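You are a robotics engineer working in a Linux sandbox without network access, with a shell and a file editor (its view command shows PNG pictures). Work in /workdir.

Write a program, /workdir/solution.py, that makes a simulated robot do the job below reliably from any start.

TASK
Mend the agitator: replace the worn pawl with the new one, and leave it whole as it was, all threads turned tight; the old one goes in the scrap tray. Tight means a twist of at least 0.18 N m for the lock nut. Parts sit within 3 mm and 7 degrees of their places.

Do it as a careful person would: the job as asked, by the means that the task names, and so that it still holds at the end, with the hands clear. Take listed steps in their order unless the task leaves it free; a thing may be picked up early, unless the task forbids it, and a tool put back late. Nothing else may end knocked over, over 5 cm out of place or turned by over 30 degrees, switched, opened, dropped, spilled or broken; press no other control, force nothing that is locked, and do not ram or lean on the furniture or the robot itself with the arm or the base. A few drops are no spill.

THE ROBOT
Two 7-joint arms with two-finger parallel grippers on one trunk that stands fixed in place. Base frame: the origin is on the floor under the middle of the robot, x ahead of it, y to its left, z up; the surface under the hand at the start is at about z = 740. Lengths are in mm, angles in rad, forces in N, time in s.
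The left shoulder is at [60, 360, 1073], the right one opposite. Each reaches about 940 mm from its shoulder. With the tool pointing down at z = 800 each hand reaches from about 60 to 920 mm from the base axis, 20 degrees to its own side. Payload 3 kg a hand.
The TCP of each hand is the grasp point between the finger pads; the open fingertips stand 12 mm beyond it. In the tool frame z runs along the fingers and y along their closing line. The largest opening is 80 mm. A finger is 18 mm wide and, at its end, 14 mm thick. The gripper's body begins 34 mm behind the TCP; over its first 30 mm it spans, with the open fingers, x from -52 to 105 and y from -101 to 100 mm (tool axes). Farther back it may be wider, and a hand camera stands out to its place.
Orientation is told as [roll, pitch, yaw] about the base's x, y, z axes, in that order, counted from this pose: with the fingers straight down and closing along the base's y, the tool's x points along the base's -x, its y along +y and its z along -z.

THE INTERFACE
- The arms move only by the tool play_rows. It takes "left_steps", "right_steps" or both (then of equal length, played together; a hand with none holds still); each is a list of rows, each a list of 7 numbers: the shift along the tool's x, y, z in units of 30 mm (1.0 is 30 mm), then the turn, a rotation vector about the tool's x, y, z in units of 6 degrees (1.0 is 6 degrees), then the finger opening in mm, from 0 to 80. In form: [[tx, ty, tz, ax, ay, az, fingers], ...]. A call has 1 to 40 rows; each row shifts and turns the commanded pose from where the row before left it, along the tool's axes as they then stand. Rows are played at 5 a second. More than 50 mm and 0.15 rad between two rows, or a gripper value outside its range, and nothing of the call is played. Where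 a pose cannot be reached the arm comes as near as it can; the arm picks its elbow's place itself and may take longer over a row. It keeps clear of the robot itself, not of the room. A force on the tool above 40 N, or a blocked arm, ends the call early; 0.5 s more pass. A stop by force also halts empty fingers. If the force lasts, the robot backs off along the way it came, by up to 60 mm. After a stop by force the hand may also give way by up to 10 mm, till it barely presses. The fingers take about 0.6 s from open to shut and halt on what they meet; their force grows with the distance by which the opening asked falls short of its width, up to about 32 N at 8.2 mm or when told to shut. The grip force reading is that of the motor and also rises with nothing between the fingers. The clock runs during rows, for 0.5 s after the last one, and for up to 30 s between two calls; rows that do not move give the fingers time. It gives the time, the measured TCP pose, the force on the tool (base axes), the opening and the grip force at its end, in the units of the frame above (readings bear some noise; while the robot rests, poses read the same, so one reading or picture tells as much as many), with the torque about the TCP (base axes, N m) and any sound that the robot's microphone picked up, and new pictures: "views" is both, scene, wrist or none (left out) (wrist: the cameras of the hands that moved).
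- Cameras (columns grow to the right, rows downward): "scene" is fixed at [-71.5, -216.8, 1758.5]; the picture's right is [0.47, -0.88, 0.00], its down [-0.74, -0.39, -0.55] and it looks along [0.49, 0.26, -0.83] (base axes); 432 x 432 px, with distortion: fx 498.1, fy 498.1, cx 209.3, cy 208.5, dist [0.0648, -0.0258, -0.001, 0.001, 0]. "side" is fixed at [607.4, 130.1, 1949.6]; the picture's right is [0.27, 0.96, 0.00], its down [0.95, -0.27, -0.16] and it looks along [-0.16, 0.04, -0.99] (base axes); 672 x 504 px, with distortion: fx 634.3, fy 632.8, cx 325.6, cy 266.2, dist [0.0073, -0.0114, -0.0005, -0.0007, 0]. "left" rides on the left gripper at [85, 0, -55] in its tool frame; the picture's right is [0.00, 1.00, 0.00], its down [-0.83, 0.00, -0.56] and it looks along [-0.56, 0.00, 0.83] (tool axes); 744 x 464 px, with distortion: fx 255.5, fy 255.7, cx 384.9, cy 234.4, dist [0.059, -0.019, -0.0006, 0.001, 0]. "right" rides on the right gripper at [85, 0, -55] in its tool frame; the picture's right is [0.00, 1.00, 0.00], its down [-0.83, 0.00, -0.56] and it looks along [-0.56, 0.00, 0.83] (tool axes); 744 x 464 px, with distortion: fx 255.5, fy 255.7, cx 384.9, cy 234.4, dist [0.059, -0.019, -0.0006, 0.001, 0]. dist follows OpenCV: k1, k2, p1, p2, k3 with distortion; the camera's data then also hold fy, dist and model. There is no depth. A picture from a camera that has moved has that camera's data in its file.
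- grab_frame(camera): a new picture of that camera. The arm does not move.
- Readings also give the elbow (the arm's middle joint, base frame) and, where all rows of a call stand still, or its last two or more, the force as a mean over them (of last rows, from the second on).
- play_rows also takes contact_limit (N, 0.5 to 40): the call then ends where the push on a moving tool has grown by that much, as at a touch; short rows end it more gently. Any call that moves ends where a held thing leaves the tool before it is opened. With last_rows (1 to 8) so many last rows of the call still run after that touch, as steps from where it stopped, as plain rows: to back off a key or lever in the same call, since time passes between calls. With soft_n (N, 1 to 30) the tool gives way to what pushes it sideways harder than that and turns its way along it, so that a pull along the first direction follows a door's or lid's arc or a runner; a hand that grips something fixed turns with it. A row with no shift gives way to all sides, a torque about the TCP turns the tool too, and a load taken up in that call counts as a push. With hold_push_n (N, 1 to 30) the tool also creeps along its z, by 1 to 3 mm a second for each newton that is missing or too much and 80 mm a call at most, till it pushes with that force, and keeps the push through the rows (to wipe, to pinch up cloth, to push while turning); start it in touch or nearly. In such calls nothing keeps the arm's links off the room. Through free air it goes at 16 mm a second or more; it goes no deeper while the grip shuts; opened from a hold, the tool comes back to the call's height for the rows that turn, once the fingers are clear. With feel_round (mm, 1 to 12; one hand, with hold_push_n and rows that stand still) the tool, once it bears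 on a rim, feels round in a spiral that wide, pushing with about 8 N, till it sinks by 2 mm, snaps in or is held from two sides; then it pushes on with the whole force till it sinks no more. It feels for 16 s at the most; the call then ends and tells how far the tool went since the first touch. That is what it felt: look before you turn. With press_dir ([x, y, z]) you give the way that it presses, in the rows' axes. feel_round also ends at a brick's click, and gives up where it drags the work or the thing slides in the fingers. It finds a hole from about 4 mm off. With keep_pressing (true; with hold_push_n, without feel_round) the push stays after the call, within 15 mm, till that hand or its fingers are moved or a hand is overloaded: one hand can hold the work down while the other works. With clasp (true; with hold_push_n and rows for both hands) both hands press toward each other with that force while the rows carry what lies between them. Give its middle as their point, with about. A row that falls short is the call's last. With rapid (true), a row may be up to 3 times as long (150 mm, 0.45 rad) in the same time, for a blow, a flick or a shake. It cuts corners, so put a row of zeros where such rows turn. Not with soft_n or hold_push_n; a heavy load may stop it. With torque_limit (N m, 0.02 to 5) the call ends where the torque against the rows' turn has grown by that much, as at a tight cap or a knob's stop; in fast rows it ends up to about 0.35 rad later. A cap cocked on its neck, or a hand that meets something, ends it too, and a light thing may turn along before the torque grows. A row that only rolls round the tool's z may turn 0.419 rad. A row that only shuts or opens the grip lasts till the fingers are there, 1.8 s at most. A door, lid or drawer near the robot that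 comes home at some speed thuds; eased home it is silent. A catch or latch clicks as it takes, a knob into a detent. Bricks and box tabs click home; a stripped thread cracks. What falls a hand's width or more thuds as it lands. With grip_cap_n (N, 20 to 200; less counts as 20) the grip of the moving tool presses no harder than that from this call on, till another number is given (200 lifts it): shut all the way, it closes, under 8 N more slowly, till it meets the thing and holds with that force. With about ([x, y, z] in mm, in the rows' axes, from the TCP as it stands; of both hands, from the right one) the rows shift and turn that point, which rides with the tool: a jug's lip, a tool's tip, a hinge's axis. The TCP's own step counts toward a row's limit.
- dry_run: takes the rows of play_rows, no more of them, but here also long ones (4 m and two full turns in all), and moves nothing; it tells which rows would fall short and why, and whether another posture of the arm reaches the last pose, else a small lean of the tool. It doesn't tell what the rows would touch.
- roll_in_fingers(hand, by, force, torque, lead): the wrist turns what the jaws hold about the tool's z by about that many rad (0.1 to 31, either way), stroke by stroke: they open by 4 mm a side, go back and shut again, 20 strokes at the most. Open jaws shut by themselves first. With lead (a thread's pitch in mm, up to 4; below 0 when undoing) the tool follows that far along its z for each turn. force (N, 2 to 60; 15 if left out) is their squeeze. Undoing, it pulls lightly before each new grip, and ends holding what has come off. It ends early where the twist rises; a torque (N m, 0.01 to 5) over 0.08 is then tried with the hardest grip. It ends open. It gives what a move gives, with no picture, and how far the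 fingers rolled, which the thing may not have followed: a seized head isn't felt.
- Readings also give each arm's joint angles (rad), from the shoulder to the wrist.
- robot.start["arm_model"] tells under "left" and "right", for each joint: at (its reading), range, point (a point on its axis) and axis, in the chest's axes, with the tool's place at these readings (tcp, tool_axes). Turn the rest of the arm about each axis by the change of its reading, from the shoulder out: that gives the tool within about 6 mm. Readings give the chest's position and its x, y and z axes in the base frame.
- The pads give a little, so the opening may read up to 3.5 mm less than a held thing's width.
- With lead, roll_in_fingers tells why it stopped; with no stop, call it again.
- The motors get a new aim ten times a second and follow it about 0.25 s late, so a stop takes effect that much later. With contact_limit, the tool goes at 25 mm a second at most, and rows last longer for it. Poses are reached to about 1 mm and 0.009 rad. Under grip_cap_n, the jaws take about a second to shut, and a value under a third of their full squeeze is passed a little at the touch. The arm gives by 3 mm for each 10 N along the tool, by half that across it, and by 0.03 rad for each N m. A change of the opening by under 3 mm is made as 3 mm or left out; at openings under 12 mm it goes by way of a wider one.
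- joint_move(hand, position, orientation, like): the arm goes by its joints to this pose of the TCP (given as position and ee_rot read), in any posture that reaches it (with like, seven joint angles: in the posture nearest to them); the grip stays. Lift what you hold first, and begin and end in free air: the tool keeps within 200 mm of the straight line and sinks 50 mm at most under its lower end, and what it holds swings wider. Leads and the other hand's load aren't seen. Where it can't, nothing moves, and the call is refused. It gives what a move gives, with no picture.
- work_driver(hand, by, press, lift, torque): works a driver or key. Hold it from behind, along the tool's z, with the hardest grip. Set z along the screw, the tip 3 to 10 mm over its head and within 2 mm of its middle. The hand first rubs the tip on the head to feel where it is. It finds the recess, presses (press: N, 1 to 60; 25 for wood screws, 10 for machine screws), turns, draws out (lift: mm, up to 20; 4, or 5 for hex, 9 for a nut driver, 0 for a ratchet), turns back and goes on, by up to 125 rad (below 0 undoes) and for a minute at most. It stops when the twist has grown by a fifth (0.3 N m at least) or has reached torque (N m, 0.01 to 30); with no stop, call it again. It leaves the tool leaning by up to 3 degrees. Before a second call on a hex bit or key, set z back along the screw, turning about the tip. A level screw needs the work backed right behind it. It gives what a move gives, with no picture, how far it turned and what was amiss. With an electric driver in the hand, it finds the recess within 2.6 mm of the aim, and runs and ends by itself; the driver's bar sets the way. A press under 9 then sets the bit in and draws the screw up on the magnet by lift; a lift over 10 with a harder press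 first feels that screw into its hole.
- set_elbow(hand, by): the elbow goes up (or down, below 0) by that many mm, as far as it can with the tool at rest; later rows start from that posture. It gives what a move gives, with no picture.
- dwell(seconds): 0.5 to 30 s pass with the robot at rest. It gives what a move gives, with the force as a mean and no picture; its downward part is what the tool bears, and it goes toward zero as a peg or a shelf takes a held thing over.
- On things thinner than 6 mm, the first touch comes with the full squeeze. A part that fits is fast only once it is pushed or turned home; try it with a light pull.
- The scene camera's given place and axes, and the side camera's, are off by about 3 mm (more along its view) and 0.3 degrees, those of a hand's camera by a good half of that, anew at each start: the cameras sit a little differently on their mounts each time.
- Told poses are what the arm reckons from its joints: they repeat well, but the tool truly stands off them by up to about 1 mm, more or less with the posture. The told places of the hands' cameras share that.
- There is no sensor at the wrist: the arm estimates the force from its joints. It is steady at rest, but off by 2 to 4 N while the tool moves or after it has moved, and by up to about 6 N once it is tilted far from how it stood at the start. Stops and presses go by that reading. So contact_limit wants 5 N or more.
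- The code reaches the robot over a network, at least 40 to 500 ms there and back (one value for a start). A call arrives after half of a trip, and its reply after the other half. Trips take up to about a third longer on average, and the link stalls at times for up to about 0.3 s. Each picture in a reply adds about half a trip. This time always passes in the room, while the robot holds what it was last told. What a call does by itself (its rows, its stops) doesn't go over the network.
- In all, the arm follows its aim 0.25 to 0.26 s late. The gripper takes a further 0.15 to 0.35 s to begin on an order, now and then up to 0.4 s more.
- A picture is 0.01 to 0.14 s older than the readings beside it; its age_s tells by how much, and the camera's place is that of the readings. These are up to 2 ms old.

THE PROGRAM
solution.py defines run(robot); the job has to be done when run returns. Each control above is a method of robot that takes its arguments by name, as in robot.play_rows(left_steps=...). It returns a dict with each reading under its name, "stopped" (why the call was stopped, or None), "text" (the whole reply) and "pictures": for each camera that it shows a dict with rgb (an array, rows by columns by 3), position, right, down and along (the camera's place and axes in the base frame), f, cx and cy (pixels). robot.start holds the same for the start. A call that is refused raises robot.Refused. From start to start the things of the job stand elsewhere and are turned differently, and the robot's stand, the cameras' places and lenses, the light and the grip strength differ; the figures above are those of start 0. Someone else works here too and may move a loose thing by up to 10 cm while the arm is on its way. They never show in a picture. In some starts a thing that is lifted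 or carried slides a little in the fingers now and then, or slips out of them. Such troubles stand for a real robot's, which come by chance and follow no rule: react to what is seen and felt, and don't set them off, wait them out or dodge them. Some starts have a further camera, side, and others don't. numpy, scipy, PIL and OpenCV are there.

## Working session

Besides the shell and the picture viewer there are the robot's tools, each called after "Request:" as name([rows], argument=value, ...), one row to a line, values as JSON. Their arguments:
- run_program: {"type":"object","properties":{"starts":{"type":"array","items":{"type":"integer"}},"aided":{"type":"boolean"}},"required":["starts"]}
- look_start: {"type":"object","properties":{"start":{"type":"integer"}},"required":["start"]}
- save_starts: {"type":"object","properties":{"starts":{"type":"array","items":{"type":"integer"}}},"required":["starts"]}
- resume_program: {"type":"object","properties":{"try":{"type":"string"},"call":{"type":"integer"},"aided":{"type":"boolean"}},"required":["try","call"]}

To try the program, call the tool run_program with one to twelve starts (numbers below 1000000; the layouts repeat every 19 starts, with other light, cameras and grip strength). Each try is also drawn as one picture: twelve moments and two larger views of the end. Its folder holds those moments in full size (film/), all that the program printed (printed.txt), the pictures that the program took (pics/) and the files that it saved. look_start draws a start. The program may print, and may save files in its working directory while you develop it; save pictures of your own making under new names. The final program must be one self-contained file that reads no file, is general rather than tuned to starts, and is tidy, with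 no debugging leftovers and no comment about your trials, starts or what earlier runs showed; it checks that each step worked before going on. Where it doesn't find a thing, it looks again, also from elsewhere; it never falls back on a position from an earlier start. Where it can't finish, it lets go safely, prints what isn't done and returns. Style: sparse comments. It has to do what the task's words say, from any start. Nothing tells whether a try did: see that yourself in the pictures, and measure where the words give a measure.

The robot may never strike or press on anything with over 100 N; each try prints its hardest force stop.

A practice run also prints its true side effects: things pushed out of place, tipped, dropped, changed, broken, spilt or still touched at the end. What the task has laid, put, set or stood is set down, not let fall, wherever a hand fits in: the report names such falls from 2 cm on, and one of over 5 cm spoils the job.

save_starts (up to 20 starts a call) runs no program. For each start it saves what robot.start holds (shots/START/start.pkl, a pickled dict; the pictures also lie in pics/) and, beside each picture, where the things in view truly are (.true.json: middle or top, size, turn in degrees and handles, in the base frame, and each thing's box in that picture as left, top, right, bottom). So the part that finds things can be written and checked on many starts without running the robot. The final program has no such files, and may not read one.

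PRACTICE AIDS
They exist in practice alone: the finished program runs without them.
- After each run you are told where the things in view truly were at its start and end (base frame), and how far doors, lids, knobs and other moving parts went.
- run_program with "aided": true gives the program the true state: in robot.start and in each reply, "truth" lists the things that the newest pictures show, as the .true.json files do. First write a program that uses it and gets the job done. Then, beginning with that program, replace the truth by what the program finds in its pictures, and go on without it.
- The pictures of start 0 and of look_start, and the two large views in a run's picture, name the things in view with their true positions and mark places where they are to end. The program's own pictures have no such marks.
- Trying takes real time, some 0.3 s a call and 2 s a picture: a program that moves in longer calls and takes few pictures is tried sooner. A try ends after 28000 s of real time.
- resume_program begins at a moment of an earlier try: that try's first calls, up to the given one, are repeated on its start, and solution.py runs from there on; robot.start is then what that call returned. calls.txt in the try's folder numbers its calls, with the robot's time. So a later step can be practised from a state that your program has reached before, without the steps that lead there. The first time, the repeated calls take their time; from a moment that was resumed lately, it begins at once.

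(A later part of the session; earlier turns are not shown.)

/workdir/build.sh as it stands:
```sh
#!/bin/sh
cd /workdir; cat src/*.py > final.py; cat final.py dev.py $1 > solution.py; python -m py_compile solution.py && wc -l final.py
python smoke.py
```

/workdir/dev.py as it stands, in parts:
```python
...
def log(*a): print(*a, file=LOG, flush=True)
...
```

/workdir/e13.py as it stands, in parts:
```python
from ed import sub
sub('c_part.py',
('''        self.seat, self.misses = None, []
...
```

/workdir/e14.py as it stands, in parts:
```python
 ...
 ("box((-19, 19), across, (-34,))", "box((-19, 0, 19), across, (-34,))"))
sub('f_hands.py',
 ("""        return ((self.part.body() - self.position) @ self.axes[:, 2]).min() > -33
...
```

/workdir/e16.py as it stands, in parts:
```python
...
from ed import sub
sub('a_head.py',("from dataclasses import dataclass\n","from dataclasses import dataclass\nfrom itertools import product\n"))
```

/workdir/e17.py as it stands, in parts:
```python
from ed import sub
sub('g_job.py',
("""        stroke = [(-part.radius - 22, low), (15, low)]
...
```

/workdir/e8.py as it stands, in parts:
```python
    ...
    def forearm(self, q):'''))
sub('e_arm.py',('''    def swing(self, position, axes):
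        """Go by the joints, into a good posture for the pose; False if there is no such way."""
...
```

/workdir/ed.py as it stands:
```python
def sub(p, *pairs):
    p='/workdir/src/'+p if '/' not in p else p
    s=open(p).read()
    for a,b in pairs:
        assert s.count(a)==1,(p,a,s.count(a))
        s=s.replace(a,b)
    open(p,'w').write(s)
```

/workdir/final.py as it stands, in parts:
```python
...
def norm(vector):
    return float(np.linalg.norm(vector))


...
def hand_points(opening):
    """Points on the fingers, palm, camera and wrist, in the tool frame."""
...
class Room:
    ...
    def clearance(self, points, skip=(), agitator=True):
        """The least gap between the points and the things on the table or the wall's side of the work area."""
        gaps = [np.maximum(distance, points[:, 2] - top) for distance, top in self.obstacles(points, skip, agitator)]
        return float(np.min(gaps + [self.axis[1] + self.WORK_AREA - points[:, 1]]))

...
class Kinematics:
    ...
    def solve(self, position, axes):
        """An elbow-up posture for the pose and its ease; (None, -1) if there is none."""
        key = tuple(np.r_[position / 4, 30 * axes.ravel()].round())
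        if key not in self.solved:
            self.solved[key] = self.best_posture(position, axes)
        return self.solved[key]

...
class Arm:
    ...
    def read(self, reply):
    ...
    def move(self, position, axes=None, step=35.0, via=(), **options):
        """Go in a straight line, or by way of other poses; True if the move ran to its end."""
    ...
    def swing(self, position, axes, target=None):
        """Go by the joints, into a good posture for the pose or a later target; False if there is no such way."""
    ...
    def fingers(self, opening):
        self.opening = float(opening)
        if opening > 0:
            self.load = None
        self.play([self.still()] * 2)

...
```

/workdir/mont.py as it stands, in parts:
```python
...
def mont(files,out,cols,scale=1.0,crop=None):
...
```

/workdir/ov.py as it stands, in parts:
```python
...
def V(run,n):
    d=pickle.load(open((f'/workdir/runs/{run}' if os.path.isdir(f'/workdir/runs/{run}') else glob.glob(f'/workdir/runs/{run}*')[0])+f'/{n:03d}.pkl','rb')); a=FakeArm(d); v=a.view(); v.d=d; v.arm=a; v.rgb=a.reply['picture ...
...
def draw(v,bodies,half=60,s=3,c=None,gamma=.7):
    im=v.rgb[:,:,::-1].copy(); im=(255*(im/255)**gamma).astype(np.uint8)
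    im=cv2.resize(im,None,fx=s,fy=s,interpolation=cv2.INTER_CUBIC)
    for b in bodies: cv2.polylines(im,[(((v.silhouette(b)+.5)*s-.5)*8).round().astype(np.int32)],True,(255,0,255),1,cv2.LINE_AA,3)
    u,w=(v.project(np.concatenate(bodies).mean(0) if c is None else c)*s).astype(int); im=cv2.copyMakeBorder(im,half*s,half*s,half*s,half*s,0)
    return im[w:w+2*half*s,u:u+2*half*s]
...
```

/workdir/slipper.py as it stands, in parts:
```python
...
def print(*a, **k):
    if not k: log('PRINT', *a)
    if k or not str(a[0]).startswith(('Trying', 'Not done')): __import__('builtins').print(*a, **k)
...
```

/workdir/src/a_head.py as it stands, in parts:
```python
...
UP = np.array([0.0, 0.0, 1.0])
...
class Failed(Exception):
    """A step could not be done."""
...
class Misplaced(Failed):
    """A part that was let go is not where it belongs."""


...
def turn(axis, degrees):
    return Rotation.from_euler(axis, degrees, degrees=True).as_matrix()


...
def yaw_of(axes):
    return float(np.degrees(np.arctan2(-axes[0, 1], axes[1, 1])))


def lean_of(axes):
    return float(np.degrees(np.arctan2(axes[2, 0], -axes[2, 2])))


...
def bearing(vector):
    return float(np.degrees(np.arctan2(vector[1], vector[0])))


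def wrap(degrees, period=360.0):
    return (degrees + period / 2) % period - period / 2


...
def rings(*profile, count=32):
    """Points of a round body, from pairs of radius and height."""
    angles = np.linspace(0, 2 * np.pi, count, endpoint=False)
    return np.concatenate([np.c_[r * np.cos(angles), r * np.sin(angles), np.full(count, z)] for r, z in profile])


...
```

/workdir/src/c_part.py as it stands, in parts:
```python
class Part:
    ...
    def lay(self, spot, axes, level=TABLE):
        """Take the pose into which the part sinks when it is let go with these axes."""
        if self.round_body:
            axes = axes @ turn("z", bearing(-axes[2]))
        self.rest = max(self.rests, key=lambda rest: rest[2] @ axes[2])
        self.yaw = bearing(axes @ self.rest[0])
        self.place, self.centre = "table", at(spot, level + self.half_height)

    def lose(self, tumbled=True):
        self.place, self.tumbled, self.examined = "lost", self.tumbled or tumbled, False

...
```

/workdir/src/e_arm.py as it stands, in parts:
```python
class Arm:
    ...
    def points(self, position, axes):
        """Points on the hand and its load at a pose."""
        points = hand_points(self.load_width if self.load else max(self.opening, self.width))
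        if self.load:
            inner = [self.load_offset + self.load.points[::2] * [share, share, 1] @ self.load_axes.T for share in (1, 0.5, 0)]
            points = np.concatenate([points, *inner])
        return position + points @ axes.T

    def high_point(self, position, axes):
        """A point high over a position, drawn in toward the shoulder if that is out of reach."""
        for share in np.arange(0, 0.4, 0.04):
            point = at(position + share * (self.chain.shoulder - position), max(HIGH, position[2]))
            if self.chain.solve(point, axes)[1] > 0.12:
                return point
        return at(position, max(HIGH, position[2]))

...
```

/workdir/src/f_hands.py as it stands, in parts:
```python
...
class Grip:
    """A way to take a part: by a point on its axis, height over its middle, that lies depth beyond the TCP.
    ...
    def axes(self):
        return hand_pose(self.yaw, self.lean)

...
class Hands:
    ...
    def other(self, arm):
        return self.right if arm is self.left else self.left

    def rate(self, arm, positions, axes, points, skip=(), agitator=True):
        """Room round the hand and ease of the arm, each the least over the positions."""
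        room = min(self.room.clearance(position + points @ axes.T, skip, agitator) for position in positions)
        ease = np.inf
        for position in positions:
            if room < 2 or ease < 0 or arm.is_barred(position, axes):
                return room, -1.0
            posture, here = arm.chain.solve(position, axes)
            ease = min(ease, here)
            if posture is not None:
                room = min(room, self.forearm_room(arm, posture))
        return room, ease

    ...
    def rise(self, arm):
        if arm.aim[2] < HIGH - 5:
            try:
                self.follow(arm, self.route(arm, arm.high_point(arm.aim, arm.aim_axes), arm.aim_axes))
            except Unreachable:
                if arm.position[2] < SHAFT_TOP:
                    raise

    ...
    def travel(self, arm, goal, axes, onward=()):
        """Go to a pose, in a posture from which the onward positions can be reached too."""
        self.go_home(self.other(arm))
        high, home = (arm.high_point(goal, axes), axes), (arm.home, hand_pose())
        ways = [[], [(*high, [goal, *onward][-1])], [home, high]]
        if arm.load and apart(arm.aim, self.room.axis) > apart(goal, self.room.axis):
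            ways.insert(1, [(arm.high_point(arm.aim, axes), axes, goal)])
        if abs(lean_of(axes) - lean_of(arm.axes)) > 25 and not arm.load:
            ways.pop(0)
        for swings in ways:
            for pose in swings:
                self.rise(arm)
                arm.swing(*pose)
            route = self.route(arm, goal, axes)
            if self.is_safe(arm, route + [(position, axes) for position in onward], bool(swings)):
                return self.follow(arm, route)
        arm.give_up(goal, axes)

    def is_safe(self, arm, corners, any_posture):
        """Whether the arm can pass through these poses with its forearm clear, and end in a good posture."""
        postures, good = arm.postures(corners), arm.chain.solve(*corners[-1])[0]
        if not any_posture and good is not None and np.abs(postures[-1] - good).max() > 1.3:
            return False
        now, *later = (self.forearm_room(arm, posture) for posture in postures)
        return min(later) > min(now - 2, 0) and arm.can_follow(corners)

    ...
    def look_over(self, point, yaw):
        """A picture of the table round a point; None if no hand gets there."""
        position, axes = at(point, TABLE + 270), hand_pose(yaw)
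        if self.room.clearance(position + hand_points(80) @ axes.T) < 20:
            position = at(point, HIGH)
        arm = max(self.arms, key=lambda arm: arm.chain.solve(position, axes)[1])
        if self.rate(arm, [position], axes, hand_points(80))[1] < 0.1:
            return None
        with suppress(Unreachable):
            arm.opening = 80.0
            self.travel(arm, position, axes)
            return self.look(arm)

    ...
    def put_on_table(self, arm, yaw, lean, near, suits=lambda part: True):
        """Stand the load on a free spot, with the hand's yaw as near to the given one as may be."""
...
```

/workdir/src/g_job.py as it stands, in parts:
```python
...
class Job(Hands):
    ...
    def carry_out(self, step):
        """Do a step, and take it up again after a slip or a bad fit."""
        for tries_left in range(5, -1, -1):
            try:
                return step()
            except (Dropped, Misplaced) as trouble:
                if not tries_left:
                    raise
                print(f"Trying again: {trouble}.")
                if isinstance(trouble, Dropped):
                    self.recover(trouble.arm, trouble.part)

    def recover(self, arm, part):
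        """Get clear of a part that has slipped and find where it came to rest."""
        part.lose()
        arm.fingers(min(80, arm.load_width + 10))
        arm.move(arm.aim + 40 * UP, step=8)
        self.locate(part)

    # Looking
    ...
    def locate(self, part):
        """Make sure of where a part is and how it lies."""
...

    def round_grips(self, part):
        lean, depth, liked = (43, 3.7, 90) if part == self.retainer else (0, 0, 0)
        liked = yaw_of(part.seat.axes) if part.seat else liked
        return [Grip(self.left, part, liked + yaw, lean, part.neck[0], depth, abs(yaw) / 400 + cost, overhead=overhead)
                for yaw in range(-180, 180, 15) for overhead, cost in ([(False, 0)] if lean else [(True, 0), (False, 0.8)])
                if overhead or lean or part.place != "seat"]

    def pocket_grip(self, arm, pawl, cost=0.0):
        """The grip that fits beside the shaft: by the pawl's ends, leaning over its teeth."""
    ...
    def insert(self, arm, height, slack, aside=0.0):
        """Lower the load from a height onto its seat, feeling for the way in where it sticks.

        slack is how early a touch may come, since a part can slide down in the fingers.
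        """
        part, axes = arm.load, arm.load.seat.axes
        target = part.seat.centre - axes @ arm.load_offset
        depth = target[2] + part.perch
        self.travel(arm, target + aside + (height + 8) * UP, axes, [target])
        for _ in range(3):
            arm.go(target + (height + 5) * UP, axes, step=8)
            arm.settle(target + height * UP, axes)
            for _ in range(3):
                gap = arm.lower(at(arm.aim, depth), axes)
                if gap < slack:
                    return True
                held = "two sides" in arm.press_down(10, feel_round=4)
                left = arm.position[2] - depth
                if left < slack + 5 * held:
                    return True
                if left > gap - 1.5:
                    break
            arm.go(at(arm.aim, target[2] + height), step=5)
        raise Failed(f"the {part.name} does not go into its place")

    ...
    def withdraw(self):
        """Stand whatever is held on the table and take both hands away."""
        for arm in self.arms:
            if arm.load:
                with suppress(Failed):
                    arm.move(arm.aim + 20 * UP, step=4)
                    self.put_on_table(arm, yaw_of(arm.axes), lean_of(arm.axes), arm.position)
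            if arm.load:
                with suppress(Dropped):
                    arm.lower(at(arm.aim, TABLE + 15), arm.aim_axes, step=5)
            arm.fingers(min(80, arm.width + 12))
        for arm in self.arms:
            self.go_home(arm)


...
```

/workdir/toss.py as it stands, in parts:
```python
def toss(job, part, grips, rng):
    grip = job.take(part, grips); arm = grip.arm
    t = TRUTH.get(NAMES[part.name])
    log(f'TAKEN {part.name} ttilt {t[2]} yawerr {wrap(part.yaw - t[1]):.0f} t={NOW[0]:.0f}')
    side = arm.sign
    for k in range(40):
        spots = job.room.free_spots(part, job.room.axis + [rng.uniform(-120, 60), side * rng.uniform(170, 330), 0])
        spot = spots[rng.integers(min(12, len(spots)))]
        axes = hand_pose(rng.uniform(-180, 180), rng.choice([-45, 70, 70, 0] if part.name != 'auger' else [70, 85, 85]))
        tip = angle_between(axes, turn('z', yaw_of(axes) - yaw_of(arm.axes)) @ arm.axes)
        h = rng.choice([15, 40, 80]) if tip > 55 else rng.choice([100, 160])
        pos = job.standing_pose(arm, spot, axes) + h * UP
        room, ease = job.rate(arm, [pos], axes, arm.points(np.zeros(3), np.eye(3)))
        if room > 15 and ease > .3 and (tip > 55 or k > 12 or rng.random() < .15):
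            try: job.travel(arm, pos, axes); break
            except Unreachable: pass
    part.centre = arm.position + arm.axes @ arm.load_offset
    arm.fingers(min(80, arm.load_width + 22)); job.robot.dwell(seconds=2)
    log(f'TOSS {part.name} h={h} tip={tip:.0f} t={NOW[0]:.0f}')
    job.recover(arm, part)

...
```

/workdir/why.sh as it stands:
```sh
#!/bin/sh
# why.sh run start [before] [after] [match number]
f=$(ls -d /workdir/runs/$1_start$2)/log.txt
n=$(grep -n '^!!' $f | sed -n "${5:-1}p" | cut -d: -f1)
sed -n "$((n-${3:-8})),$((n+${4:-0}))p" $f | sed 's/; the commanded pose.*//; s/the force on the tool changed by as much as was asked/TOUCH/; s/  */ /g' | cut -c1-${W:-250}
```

View /workdir/v/a.png

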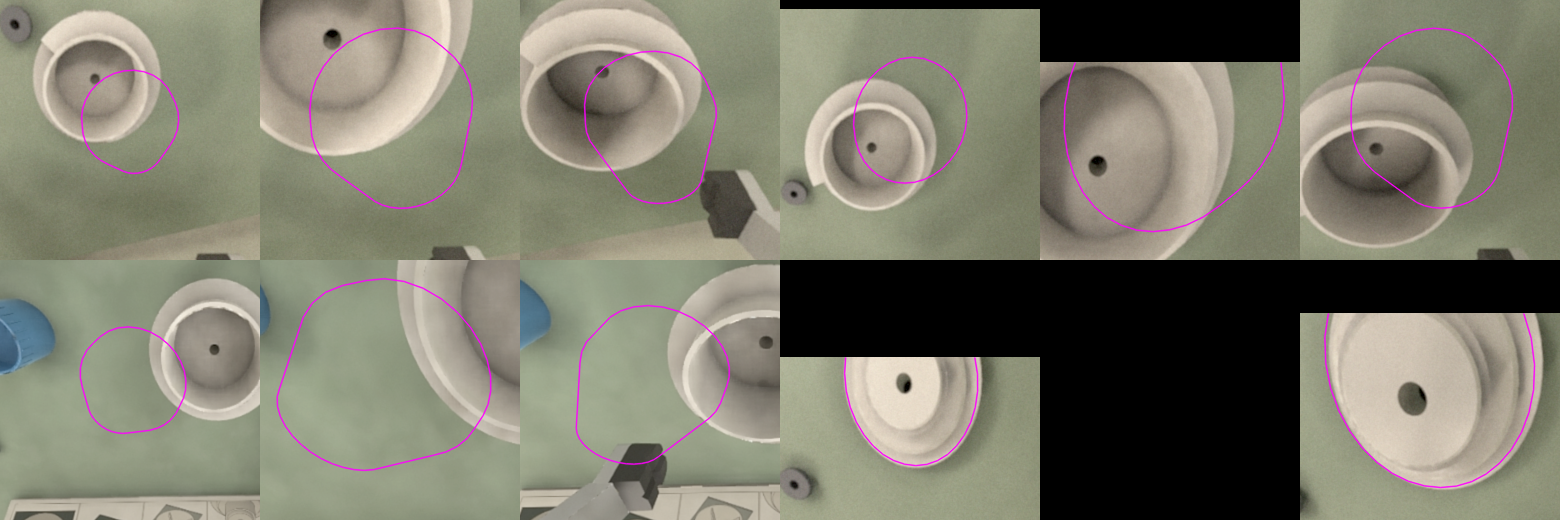

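```bash
cd /workdir && for s in 0 19; do grep -B7 -A2 "passed its limit" runs/032_start$s/log.txt | sed 's/; the commanded pose.*//; s/  */ /g; s/stops so far[^|]*|//' | cut -c1-260; echo; done
```

```text
* measure pics [81, 82, 83] match 1.00 auger table [355.1 429.5 802.3] yaw 83 tilt 41 ERR [-5.9 11.5 20.3] 24 ttilt 117 (0.0cpu)
* measure pics [81, 82, 83] match 1.00 auger table [353.6 420.5 786. ] yaw 330 tilt 0 ERR [-7.4 2.5 4. ] -89 ttilt 117 (0.0cpu)
* measure pics [81, 82, 83] match 1.00 auger table [353.6 421.7 786. ] yaw 330 tilt 180 ERR [-7.4 3.7 4. ] -89 ttilt 117 (0.0cpu)
* examine True tumbled True pic 83 auger table [362. 418.2 784.7] yaw 332 tilt 120 ERR [1. 0.2 2.7] -87 ttilt 117 (3.1cpu)
* recover DONE ['auger'] t=733.9 (3.5cpu)
 #385 736s r play [ 352.9 403.4 1053.2] y-100 l16 w80.0 F[ 2.2 -8.4 -35.9] q[ 0.8 0.9 0.7 1. -0.5 1.1 -3.1] 
 #386 737s r play [ 352.7 403.3 1053.4] y-100 l16 w80.0 F[ 1.9 -8.7 -35.5] q[ 0.8 0.9 0.7 1. -0.5 1.1 -3.1] 
 #387 738s r play [ 352.9 401.1 1056. ] y-100 l16 w80.0 F[ 0. 0.6 -4.1] q[ 0.8 0.9 0.7 1. -0.5 1.2 -3.1]  stopped in row 1 (right hand): the force on the tool passed its limit at 44 N (the readings are from after the stop) (hand on the other arm)
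 #388 743s r join [ 379.2 -520.1 1150.5] y-0 l-0 w80.0 F[ 1. 0.7 -0.5] q[-0.4 -0.6 -0. 2.5 -0. 1.3 -0.5] stops so far: 1, the hardest at 44 N
 #389 744s l join [ 430.9 381.8 1100. ] y-28 l35 w79.6 F[-0.8 -0.2 0.7] q[ 0. -0.2 0. 2.2 -0.2 1.7 -0.4] stops so far: 1, the hardest at 44 N

* examine True tumbled True pic 22 auger table [368. 413.9 784.7] yaw 63 tilt 120 ERR [-3. -0.1 0.7] 102 ttilt 121 (1.7cpu)
* recover DONE ['auger'] t=402.1 (8.2cpu)
 #121 404s r play [ 367.2 391.9 1067.9] y-100 l18 w79.9 F[ -2.9 -9.5 -16.9] q[ 0.8 0.8 0.7 1.1 -0.5 1.1 -3.2] 
 #122 406s r play [ 367.2 391.9 1068.9] y-100 l19 w79.9 F[ -2.7 -8.5 -15.5] q[ 0.8 0.8 0.7 1.1 -0.5 1.1 -3.2] 
 #123 407s r play [ 366.4 392.5 1075.5] y-100 l20 w79.9 F[ -2.9 -10.2 -20.4] q[ 0.8 0.8 0.7 1.1 -0.5 1. -3.2] 
 #124 408s r play [ 366.1 389.9 1088.2] y-100 l17 w79.9 F[ -3.9 -14.2 -35.8] q[ 0.8 0.8 0.7 1. -0.5 1.1 -3.2] 
 #125 409s r play [ 366.1 389.9 1088.4] y-100 l17 w79.9 F[ -3.9 -14.5 -35.5] q[ 0.8 0.8 0.7 1. -0.5 1.1 -3.2] 
 #126 410s r play [ 365.9 387.3 1091.6] y-100 l18 w79.9 F[-3.2 -4.2 -4.6] q[ 0.8 0.8 0.7 1. -0.5 1.1 -3.2]  stopped in row 1 (right hand): the force on the tool passed its limit at 40 N (the readings are from after the stop) (hand on the other arm)
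 #127 415s r join [ 379.9 -519.8 1150.4] y-0 l0 w79.9 F[ 0.3 0.1 -1.3] q[-0.5 -0.6 0. 2.5 -0. 1.3 -0.5] stops so far: 1, the hardest at 40 N
 #128 418s l join [ 394.2 464.1 1100. ] y-117 l-33 w65.9 F[-0.3 -1.7 1.9] q[-0.5 -0.3 -0. 2.3 0.3 1.6 -2.6] stops so far: 1, the hardest at 40 N
```

```bash
cd /workdir && cat > e18.py <<'E'
from ed import sub
sub('f_hands.py',
("""        room = min(self.room.clearance(position + points @ axes.T, skip, agitator) for position in positions)
        ease = np.inf
""","""        bodies = np.concatenate([position + points @ axes.T for position in positions])
        room, ease = min(self.room.clearance(bodies, skip, agitator), self.other(arm).gap_at_home(bodies)), np.inf
"""),
("""        arm = max(self.arms, key=lambda arm: arm.chain.solve(position, axes)[1])
        if self.rate(arm, [position], axes, hand_points(80))[1] < 0.1:
            return None
""","""        eases = {arm: self.rate(arm, [position], axes, hand_points(80))[1] for arm in self.arms}
        arm = max(eases, key=eases.get)
        if eases[arm] < 0.1:
            return None
"""))
sub('e_arm.py',
("""    def high_point(self""","""    def gap_at_home(self, points):
        \"\"\"How far the points stay, seen from above, from this arm while it waits.\"\"\"
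        line = np.linspace(self.chain.shoulder, self.home, 5)
        return float(np.linalg.norm((points[:, None] - line)[..., :2], axis=-1).min()) - 130

    def high_point(self"""))
E
python e18.py && ./build.sh && cat nom.py
```

```text
1693 final.py
smoke ok, first call joint_move
import glob,re,sys
for f in sorted(sum([glob.glob(f'runs/{r}*/log.txt') for r in sys.argv[1:]],[])):
    T=open(f).read(); L=T.split('\n')
    n=[int(x) for x in re.findall(r'  #(\d+) ',T)][-1]
    ev=[re.sub(r' the (left|right) hand could not get to','',l[3:])[:60] for l in L if l.startswith('!!')]
    ev=[e for i,e in enumerate(ev) if i==0 or e.split(' ',1)[1]!=ev[i-1].split(' ',1)[1]]
    print(f[5:-8],n,'sw',T.count(' join '),'miss',T.count('* miss'),'feel',T.count('feel_round'),'force',T.count('passed its limit')+T.count('blocked'),'reloc',T.count('* relocate'),*ev[:5],sep=' ')
```

Request:
run_program(starts=[68,69,70,71,72,73,74,75,76,77,78,79], aided=true)

```text
start 68: the program ran to its end; ended at 756 s after 281 calls; force stops 0; side effects: none; picture: runs/033_start68/film.png
truly, at the start (base frame, mm): new pawl middle [461.0, -107.0, 748.0], turned -176.0 degrees; agitator auger middle [610.0, 210.0, 883.0], turned -90.0 degrees; softener cap middle [610.0, 210.0, 952.0], turned -90.0 degrees; scrap tray top [725.0, -9.0, 744.0], turned -167.0 degrees
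truly, at the end (base frame, mm): new pawl middle [584.0, 210.0, 858.0], turned -180.0 degrees; agitator auger middle [610.0, 210.0, 883.0], turned -88.0 degrees; softener cap middle [610.0, 210.0, 952.0], turned -76.0 degrees; worn pawl middle [728.0, -11.0, 752.0], turned -80.0 degrees; scrap tray top [725.0, -9.0, 744.0], turned -167.0 degrees
The agitator is mended.

start 69: the program ran to its end; ended at 775 s after 280 calls; force stops 0; side effects: none; picture: runs/033_start69/film.png
truly, at the start (base frame, mm): new pawl middle [400.0, 72.0, 748.0], turned -169.0 degrees; agitator auger middle [560.0, 110.0, 883.0], turned -90.0 degrees; softener cap middle [560.0, 110.0, 952.0], turned -90.0 degrees; scrap tray top [561.0, -195.0, 744.0], turned -99.0 degrees
truly, at the end (base frame, mm): new pawl middle [534.0, 110.0, 858.0], turned -180.0 degrees; agitator auger middle [560.0, 110.0, 883.0], turned -90.0 degrees; softener cap middle [560.0, 110.0, 952.0], turned -15.0 degrees; worn pawl middle [560.0, -195.0, 752.0], turned -180.0 degrees; scrap tray top [561.0, -195.0, 744.0], turned -99.0 degrees
The agitator is mended.

start 70: the program ran to its end; ended at 745 s after 259 calls; force stops 0; side effects: none; picture: runs/033_start70/film.png
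truly, at the start (base frame, mm): new pawl middle [672.0, -68.0, 748.0], turned 157.0 degrees; agitator auger middle [660.0, 260.0, 883.0], turned -90.0 degrees; softener cap middle [660.0, 260.0, 952.0], turned -90.0 degrees; scrap tray top [609.0, 76.0, 744.0], turned -169.0 degrees
truly, at the end (base frame, mm): new pawl middle [634.0, 260.0, 858.0], turned -180.0 degrees; agitator auger middle [660.0, 261.0, 883.0], turned -90.0 degrees; softener cap middle [660.0, 260.0, 952.0], turned -90.0 degrees; worn pawl middle [609.0, 72.0, 752.0], turned -80.0 degrees; scrap tray top [609.0, 76.0, 744.0], turned -169.0 degrees
The agitator is mended.

start 71: the program ran to its end; ended at 801 s after 303 calls; force stops 0; side effects: none; picture: runs/033_start71/film.png
truly, at the start (base frame, mm): new pawl middle [400.0, 110.0, 748.0], turned 127.0 degrees; agitator auger middle [560.0, 110.0, 883.0], turned -90.0 degrees; softener cap middle [560.0, 110.0, 952.0], turned -90.0 degrees; scrap tray top [493.0, -198.0, 744.0], turned -52.0 degrees; scrap tray middle [493.0, -198.0, 754.0], turned -52.0 degrees
truly, at the end (base frame, mm): new pawl middle [533.0, 110.0, 858.0], turned -179.0 degrees; agitator auger middle [560.0, 111.0, 883.0], turned -165.0 degrees; softener cap middle [560.0, 110.0, 952.0], turned -90.0 degrees; worn pawl middle [493.0, -203.0, 752.0], turned -120.0 degrees; scrap tray top [493.0, -198.0, 744.0], turned -52.0 degrees
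The agitator is mended.

start 72: the program ran to its end; ended at 746 s after 274 calls; force stops 0; side effects: none; picture: runs/033_start72/film.png
truly, at the start (base frame, mm): new pawl middle [580.0, -94.0, 748.0], turned -115.0 degrees; agitator auger middle [660.0, 210.0, 883.0], turned -90.0 degrees; softener cap middle [660.0, 210.0, 952.0], turned -90.0 degrees; scrap tray top [678.0, -56.0, 744.0], turned -81.0 degrees
truly, at the end (base frame, mm): new pawl middle [634.0, 210.0, 858.0], turned -180.0 degrees; agitator auger middle [660.0, 210.0, 883.0], turned -87.0 degrees; softener cap middle [660.0, 210.0, 952.0], turned -75.0 degrees; worn pawl middle [674.0, -58.0, 752.0], turned -180.0 degrees; scrap tray top [679.0, -56.0, 744.0], turned -81.0 degrees
The agitator is mended.

start 73: the program ran to its end; ended at 788 s after 307 calls; force stops 0; side effects: none; picture: runs/033_start73/film.png
truly, at the start (base frame, mm): new pawl middle [423.0, -5.0, 748.0], turned 131.0 degrees; agitator auger middle [510.0, 160.0, 883.0], turned -90.0 degrees; softener cap middle [510.0, 160.0, 952.0], turned -90.0 degrees; scrap tray top [479.0, -151.0, 744.0], turned -11.0 degrees; scrap tray middle [479.0, -151.0, 754.0], turned -11.0 degrees; agitator base middle [510.0, 160.0, 847.0], turned -90.0 degrees; leaflet middle [743.0, 586.0, 873.0], turned -108.0 degrees
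truly, at the end (base frame, mm): new pawl middle [484.0, 160.0, 858.0], turned 180.0 degrees; agitator auger middle [509.0, 161.0, 883.0], turned -91.0 degrees; softener cap middle [510.0, 160.0, 952.0], turned -15.0 degrees; worn pawl middle [477.0, -158.0, 752.0], turned -100.0 degrees; scrap tray top [479.0, -151.0, 744.0], turned -11.0 degrees
The agitator is mended.

start 74: the program ran to its end; ended at 741 s after 275 calls; force stops 0; side effects: none; picture: runs/033_start74/film.png
truly, at the start (base frame, mm): new pawl middle [338.0, -19.0, 748.0], turned -95.0 degrees; agitator auger middle [510.0, 160.0, 883.0], turned -90.0 degrees; softener cap middle [510.0, 160.0, 952.0], turned -90.0 degrees; scrap tray top [515.0, -64.0, 744.0], turned -170.0 degrees; leaflet middle [780.0, 552.0, 873.0], turned -83.0 degrees
truly, at the end (base frame, mm): new pawl middle [484.0, 160.0, 858.0], turned 180.0 degrees; agitator auger middle [509.0, 160.0, 883.0], turned -89.0 degrees; softener cap middle [510.0, 160.0, 952.0], turned -90.0 degrees; worn pawl middle [514.0, -70.0, 752.0], turned -80.0 degrees; scrap tray top [515.0, -64.0, 744.0], turned -170.0 degrees
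The agitator is mended.

start 75: the program ran to its end; ended at 761 s after 291 calls; force stops 0; side effects: none; picture: runs/033_start75/film.png
truly, at the start (base frame, mm): new pawl middle [602.0, -135.0, 748.0], turned -130.0 degrees; agitator auger middle [660.0, 110.0, 883.0], turned -90.0 degrees; softener cap middle [660.0, 110.0, 952.0], turned -90.0 degrees; scrap tray top [772.0, -157.0, 744.0], turned -64.0 degrees
truly, at the end (base frame, mm): new pawl middle [634.0, 111.0, 858.0], turned -179.0 degrees; agitator auger middle [660.0, 109.0, 883.0], turned -91.0 degrees; softener cap middle [660.0, 110.0, 952.0], turned -89.0 degrees; worn pawl middle [772.0, -161.0, 752.0], turned -160.0 degrees; scrap tray top [772.0, -157.0, 744.0], turned -64.0 degrees
The agitator is mended.

start 76: the program ran to its end; ended at 456 s after 166 calls; force stops 0; side effects: none; picture: runs/033_start76/film.png
truly, at the start (base frame, mm): new pawl middle [352.0, -161.0, 748.0], turned -77.0 degrees; agitator auger middle [460.0, 110.0, 883.0], turned -90.0 degrees; softener cap middle [460.0, 110.0, 952.0], turned -90.0 degrees; scrap tray top [649.0, -118.0, 744.0], turned -112.0 degrees; leaflet middle [740.0, 348.0, 873.0], turned -98.0 degrees
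truly, at the end (base frame, mm): new pawl middle [420.0, -120.0, 748.0], turned -117.0 degrees; ratchet pawl middle [460.0, 84.0, 858.0], turned -90.0 degrees; ratchet pawl middle [486.0, 110.0, 858.0], turned 0.0 degrees; ratchet pawl middle [460.0, 136.0, 858.0], turned 90.0 degrees; pawl retainer middle [331.0, 300.0, 750.0], turned -150.0 degrees; agitator auger middle [420.0, 571.0, 786.0], turned -90.0 degrees; lock nut middle [510.0, 450.0, 748.0], turned -62.0 degrees; softener cap middle [481.0, 330.0, 770.0], turned -90.0 degrees; worn pawl middle [648.0, -116.0, 752.0], turned 160.0 degrees; scrap tray top [649.0, -118.0, 744.0], turned -112.0 degrees
Stopped: the right hand could not get to [400. 110. 905.].
Not done: fit the new pawl; refit the retainer; refit the auger; refit the lock nut; refit the cap.

start 77: the program ran to its end; ended at 841 s after 268 calls; force stops 0; side effects: none; picture: runs/033_start77/film.png
truly, at the start (base frame, mm): new pawl middle [565.0, -59.0, 748.0], turned 7.0 degrees; agitator auger middle [660.0, 160.0, 883.0], turned -90.0 degrees; softener cap middle [660.0, 160.0, 952.0], turned -90.0 degrees; scrap tray top [861.0, -110.0, 744.0], turned -67.0 degrees; agitator base middle [660.0, 160.0, 847.0], turned -90.0 degrees
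truly, at the end (base frame, mm): new pawl middle [634.0, 161.0, 858.0], turned 180.0 degrees; agitator auger middle [660.0, 161.0, 883.0], turned -89.0 degrees; softener cap middle [660.0, 160.0, 952.0], turned -90.0 degrees; worn pawl middle [861.0, -114.0, 752.0], turned -160.0 degrees; scrap tray top [862.0, -110.0, 744.0], turned -67.0 degrees
The agitator is mended.

start 78: the program ran to its end; ended at 821 s after 269 calls; force stops 0; side effects: none; picture: runs/033_start78/film.png
truly, at the start (base frame, mm): new pawl middle [460.0, 172.0, 748.0], turned -27.0 degrees; agitator auger middle [660.0, 260.0, 883.0], turned -90.0 degrees; softener cap middle [660.0, 260.0, 952.0], turned -90.0 degrees; scrap tray top [684.0, 23.0, 744.0], turned -17.0 degrees
truly, at the end (base frame, mm): new pawl middle [634.0, 260.0, 858.0], turned -180.0 degrees; agitator auger middle [661.0, 259.0, 883.0], turned -90.0 degrees; softener cap middle [660.0, 260.0, 952.0], turned -90.0 degrees; worn pawl middle [684.0, 20.0, 752.0], turned -121.0 degrees; scrap tray top [685.0, 23.0, 744.0], turned -17.0 degrees
The agitator is mended.

start 79: the program ran to its end; ended at 1015 s after 447 calls; force stops 0; side effects: none; picture: runs/033_start79/film.png
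truly, at the start (base frame, mm): new pawl middle [575.0, 0.0, 748.0], turned 112.0 degrees; agitator auger middle [560.0, 160.0, 883.0], turned -90.0 degrees; softener cap middle [560.0, 160.0, 952.0], turned -90.0 degrees; scrap tray top [503.0, -96.0, 744.0], turned -84.0 degrees; scrap tray middle [503.0, -96.0, 754.0], turned -84.0 degrees
truly, at the end (base frame, mm): new pawl middle [534.0, 160.0, 858.0], turned 180.0 degrees; agitator auger middle [559.0, 160.0, 883.0], turned -102.0 degrees; softener cap middle [560.0, 160.0, 952.0], turned 30.0 degrees; worn pawl middle [502.0, -96.0, 752.0], turned 180.0 degrees; scrap tray top [503.0, -96.0, 744.0], turned -84.0 degrees
Trying again: the auger slipped out of the fingers.
Trying again: the auger slipped out of the fingers.
Trying again: the auger slipped out of the fingers.
The agitator is mended.
```

```bash
cd /workdir && python nom.py 033 | cut -c1-300; ./why.sh 033 76 22 3
```

```text
033_start68 281 sw 13 miss 0 feel 0 force 0 reloc 1
033_start69 280 sw 10 miss 0 feel 0 force 0 reloc 0
033_start70 259 sw 11 miss 0 feel 1 force 0 reloc 0
033_start71 303 sw 16 miss 0 feel 0 force 0 reloc 1
033_start72 274 sw 14 miss 0 feel 0 force 0 reloc 0
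033_start73 307 sw 14 miss 1 feel 1 force 0 reloc 1
033_start74 275 sw 15 miss 0 feel 0 force 0 reloc 0
033_start75 291 sw 18 miss 1 feel 0 force 0 reloc 0
033_start76 166 sw 10 miss 0 feel 0 force 0 reloc 0 travel Unreachable [400. 110. 905.]
033_start77 268 sw 14 miss 0 feel 0 force 0 reloc 0
033_start78 269 sw 13 miss 0 feel 1 force 0 reloc 0
033_start79 447 sw 30 miss 0 feel 0 force 0 reloc 1 take_off Dropped the auger slipped out of the fingers
 #138 409s r play [ 356. -182.6 895.6] y102 l-35 w38.1 F[ 0.3 0.7 -2.2] q[ 0.2 -0.2 0.2 2.9 1.1 0.7 -2.4] 
 #139 410s r play [ 356.1 -182.5 895.9] y102 l-35 w38.1 F[ 0.5 0.6 -2.5] q[ 0.2 -0.2 0.2 2.9 1.1 0.7 -2.3] {'views': 'wrist'} 
 truth pawl retainer [331.0, 300.0, 750.0] -150.0 0
 pic 26 
 #140 412s r play [ 351.6 -163. 789.4] y103 l-35 w38.1 F[ 1.8 1.2 -1.1] q[ 0.3 0.2 0.2 2.7 1.5 0.6 -2.8] 
 #141 413s r play [ 351.7 -163. 789.4] y103 l-35 w38.1 F[ 1.7 1.2 -1.3] q[ 0.3 0.2 0.2 2.7 1.5 0.5 -2.8] {'views': 'wrist'} 
 pic 27 
* measure pics [26, 27] match 0.94 new pawl table [ 351.7 -160.4 748.4] yaw -77 tilt 0 ERR [-0.3 0.6 0.4] -0 ttilt 0 (0.0cpu)
* inspect True right yaw 103 lean -35 new pawl table [ 351.7 -160.4 748.4] yaw -77 tilt 0 ERR [-0.3 0.6 0.4] -0 ttilt 0 (0.2cpu)
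 #142 414s r play [ 352.8 -162.9 770.1] y103 l-35 w38.1 F[ 1. 1.8 -1.4] q[ 0.3 0.3 0.2 2.7 1.6 0.5 -2.9] 
 #143 415s r play [ 352.6 -162.7 772.7] y102 l-35 w38.1 F[ 1. 2.4 -1.4] q[ 0.3 0.3 0.2 2.7 1.6 0.5 -2.8] 
 #144 416s r play [ 352.5 -162.8 769.9] y102 l-35 w38.1 F[ 0.4 2.5 -1.3] q[ 0.3 0.3 0.2 2.7 1.6 0.5 -2.9] 
 #145 417s r play [ 352.1 -162.4 762.1] y103 l-35 w38.1 F[-0.1 1.9 -1. ] q[ 0.3 0.3 0.2 2.7 1.6 0.5 -2.9] {'contact_limit': 6} 
 #146 418s r play [ 352. -162.3 762.1] y103 l-35 w21.1 F[ 0.3 1.9 -0.6] q[ 0.3 0.3 0.2 2.7 1.6 0.5 -2.9] 
* close_on True [ 6.3 -0. 12.3] (0.0cpu)
 #147 421s r play [ 352.9 -161.3 1079.1] y103 l-35 w21.1 F[ 1. 1.3 -0.5] q[ 0.1 -0.7 0.2 2.7 0.8 1.2 -1.9] 
 #148 422s r play [ 352.2 -161.8 1100.1] y103 l-35 w21.1 F[ 1.6 3.8 -1.3] q[ 0.1 -0.7 0.2 2.7 0.8 1.2 -1.8] 
* swing REFUSED [ 352.2 -162.7 1100. ] (0.0cpu)
 #151 425s r play [ 352.3 -162. 792. ] y103 l-35 w21.1 F[ 1.8 0.8 -1. ] q[ 0.3 0.2 0.2 2.7 1.5 0.6 -2.8] 
 #152 428s r play [398.1 100.6 905.2] y4 l-35 w21.1 F[-2.7 -2.7 -1.6] q[ 1.7 0.7 -0.6 1.7 2.9 -0.6 -1.8] right hand out of reach, approached as far as the arm can: row 13 (row 13: joint 5, 6 at its end (1 is at the shoulder); short by 9.0 mm and 0.05
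 #153 430s r play [398.1 100.4 905.4] y3 l-35 w21.1 F[-2.3 -2.9 -1.4] q[ 1.7 0.7 -0.6 1.7 2.9 -0.6 -1.8] 
 #154 430s r play [397.9 101.4 904.6] y3 l-35 w21.1 F[-1.7 -2.7 -1. ] q[ 1.7 0.7 -0.6 1.7 2.9 -0.6 -1.8] right hand out of reach, approached as far as the arm can: row 1 (row 1: joint 5, 6 at its end (1 is at the shoulder); short by 9.0 mm and 0.07 r
!! travel Unreachable the right hand could not get to [400. 110. 905.]
!! insert Unreachable the right hand could not get to [400. 110. 905.]
!! fit_new Unreachable the right hand could not get to [400. 110. 905.]
 #155 431s l play [ 379.9 520. 1149.9] y-0 l-0 w80.0 F[ 1. 1.2 -1.5] q[-0.4 -0.6 -0. 2.5 -0. 1.3 -0.5] 
```

```bash
cd /workdir && cat > e19.py <<'E'
from ed import sub
sub('f_hands.py',
("""            for pose in swings:
                self.rise(arm)
                arm.swing(*pose)
            route = self.route(arm, goal, axes)
            if self.is_safe(arm, route + [(position, axes) for position in onward], bool(swings)):
""","""            swung = False
            for pose in swings:
                self.rise(arm)
                swung = arm.swing(*pose)
            route = self.route(arm, goal, axes)
            if self.is_safe(arm, route + [(position, axes) for position in onward], swung or swings is ways[-1]):
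"""))
sub('c_part.py',
("""        if self.round_body:
            axes = axes @ turn("z", bearing(-axes[2]))
""","""        if self.round_body and axes[2, 2] < 0.9:
            axes = axes @ turn("z", bearing(-axes[2]))
"""))
sub('a_head.py',
('''"""A part that was let go is not where it belongs."""''','''"""A part does not sit where it belongs."""'''))
sub('g_job.py',
('''        """Do a step, and take it up again after a slip or a bad fit."""
        for tries_left in range(5, -1, -1):
            try:
                return step()
            except (Dropped, Misplaced) as trouble:
                if not tries_left:
                    raise
                print(f"Trying again: {trouble}.")
                if isinstance(trouble, Dropped):
                    self.recover(trouble.arm, trouble.part)

    def recover(self, arm, part):
        """Get clear of a part that has slipped and find where it came to rest."""
        part.lose()
        arm.fingers(min(80, arm.load_width + 10))
        arm.move(arm.aim + 40 * UP, step=8)
        self.locate(part)
''','''        """Do a step, and take it up again with empty hands after a slip, a bad fit or a blocked way."""
        trouble = None
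        for _ in range(8):
            try:
                if trouble:
                    print(f"Trying again: {trouble}.")
                    self.recover(trouble)
                return step()
            except (Dropped, Misplaced, Unreachable) as latest:
                trouble = latest
        raise trouble

    def recover(self, trouble):
        """Get clear of a part that has slipped and find where it came to rest; set down one that is held."""
        if isinstance(trouble, Dropped):
            arm, part = trouble.arm, trouble.part
            part.lose()
            arm.fingers(min(80, arm.load_width + 10))
            arm.move(arm.aim + 40 * UP, step=8)
            self.locate(part)
        for arm in self.arms:
            self.unload(arm)

    def unload(self, arm):
        if arm.load:
            arm.move(arm.aim + 20 * UP, step=4)
            self.put_on_table(arm, yaw_of(arm.axes), lean_of(arm.axes), arm.position)
'''),
('''            if arm.load:
                with suppress(Failed):
                    arm.move(arm.aim + 20 * UP, step=4)
                    self.put_on_table(arm, yaw_of(arm.axes), lean_of(arm.axes), arm.position)
''','''            with suppress(Failed):
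                self.unload(arm)
'''),
('''        raise Failed(f"the {part.name} does not go into its place")''','''        raise Misplaced(f"the {part.name} does not go into its place")'''),
('''    def round_grips(self, part):
        lean, depth, liked = (43, 3.7, 90) if part == self.retainer else (0, 0, 0)
        liked = yaw_of(part.seat.axes) if part.seat else liked
        return [Grip(self.left, part, liked + yaw, lean, part.neck[0], depth, abs(yaw) / 400 + cost, overhead=overhead)
''','''    def round_grips(self, part):
        """Grips for the stack's parts; the one that took a part off puts it back turned as it was."""
        lean, depth, liked = (43, 3.7, 90) if part == self.retainer else (0, 0, 0)
        liked = yaw_of(part.seat.axes) + part.yaw - part.seat.yaw if part.seat else liked
        other = 1.6 if part.seat and part != self.nut else 0
        return [Grip(self.left, part, wrap(liked + yaw), lean, part.neck[0], depth,
                     abs(yaw) / 400 + other * (yaw != 0) + cost, overhead=overhead)
'''))
E
python e19.py && sed -i 's/job.recover(arm, part)/job.recover(Dropped(arm, part))/' toss.py && grep -n "recover" slipper.py dev.py | cut -c1-120; ./build.sh; cat > t.py <<'E'
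from ov import *
import re
ims=[]
for run in ('033_start68','033_start71','033_start79'):
    L=open(f'runs/{run}/log.txt').read()
    ms=re.findall(r'measure pics \[(\d+), (\d+)\] match \S+ auger (\w+)',L)
    print(run,ms)
    for a,b,pl in (ms[0],[m for m in ms if m[2]=='table'][-1]):
        for n in (a,b):
            v=V(run,int(n)); t=v.d['truth']['agitator auger']; c=np.array(t[0],float)
            ims.append(draw(v,[c+rings((2,46))],half=190,s=1,gamma=1.5))
mont(ims,'v/a.png',4,1)
E
python t.py
```

```text
dev.py:75:for n in ('survey', 'find_worn', 'scrap_worn', 'fit_new', 'take_off', 'put_back', 'withdraw', 'search', 'reloc
1705 final.py
smoke ok, first call joint_move
033_start68 [('12', '13', 'seat'), ('38', '39', 'table')]
033_start71 [('12', '13', 'seat'), ('43', '44', 'table')]
033_start79 [('12', '13', 'seat'), ('25', '26', 'seat'), ('38', '39', 'seat'), ('68', '69', 'table')]
```

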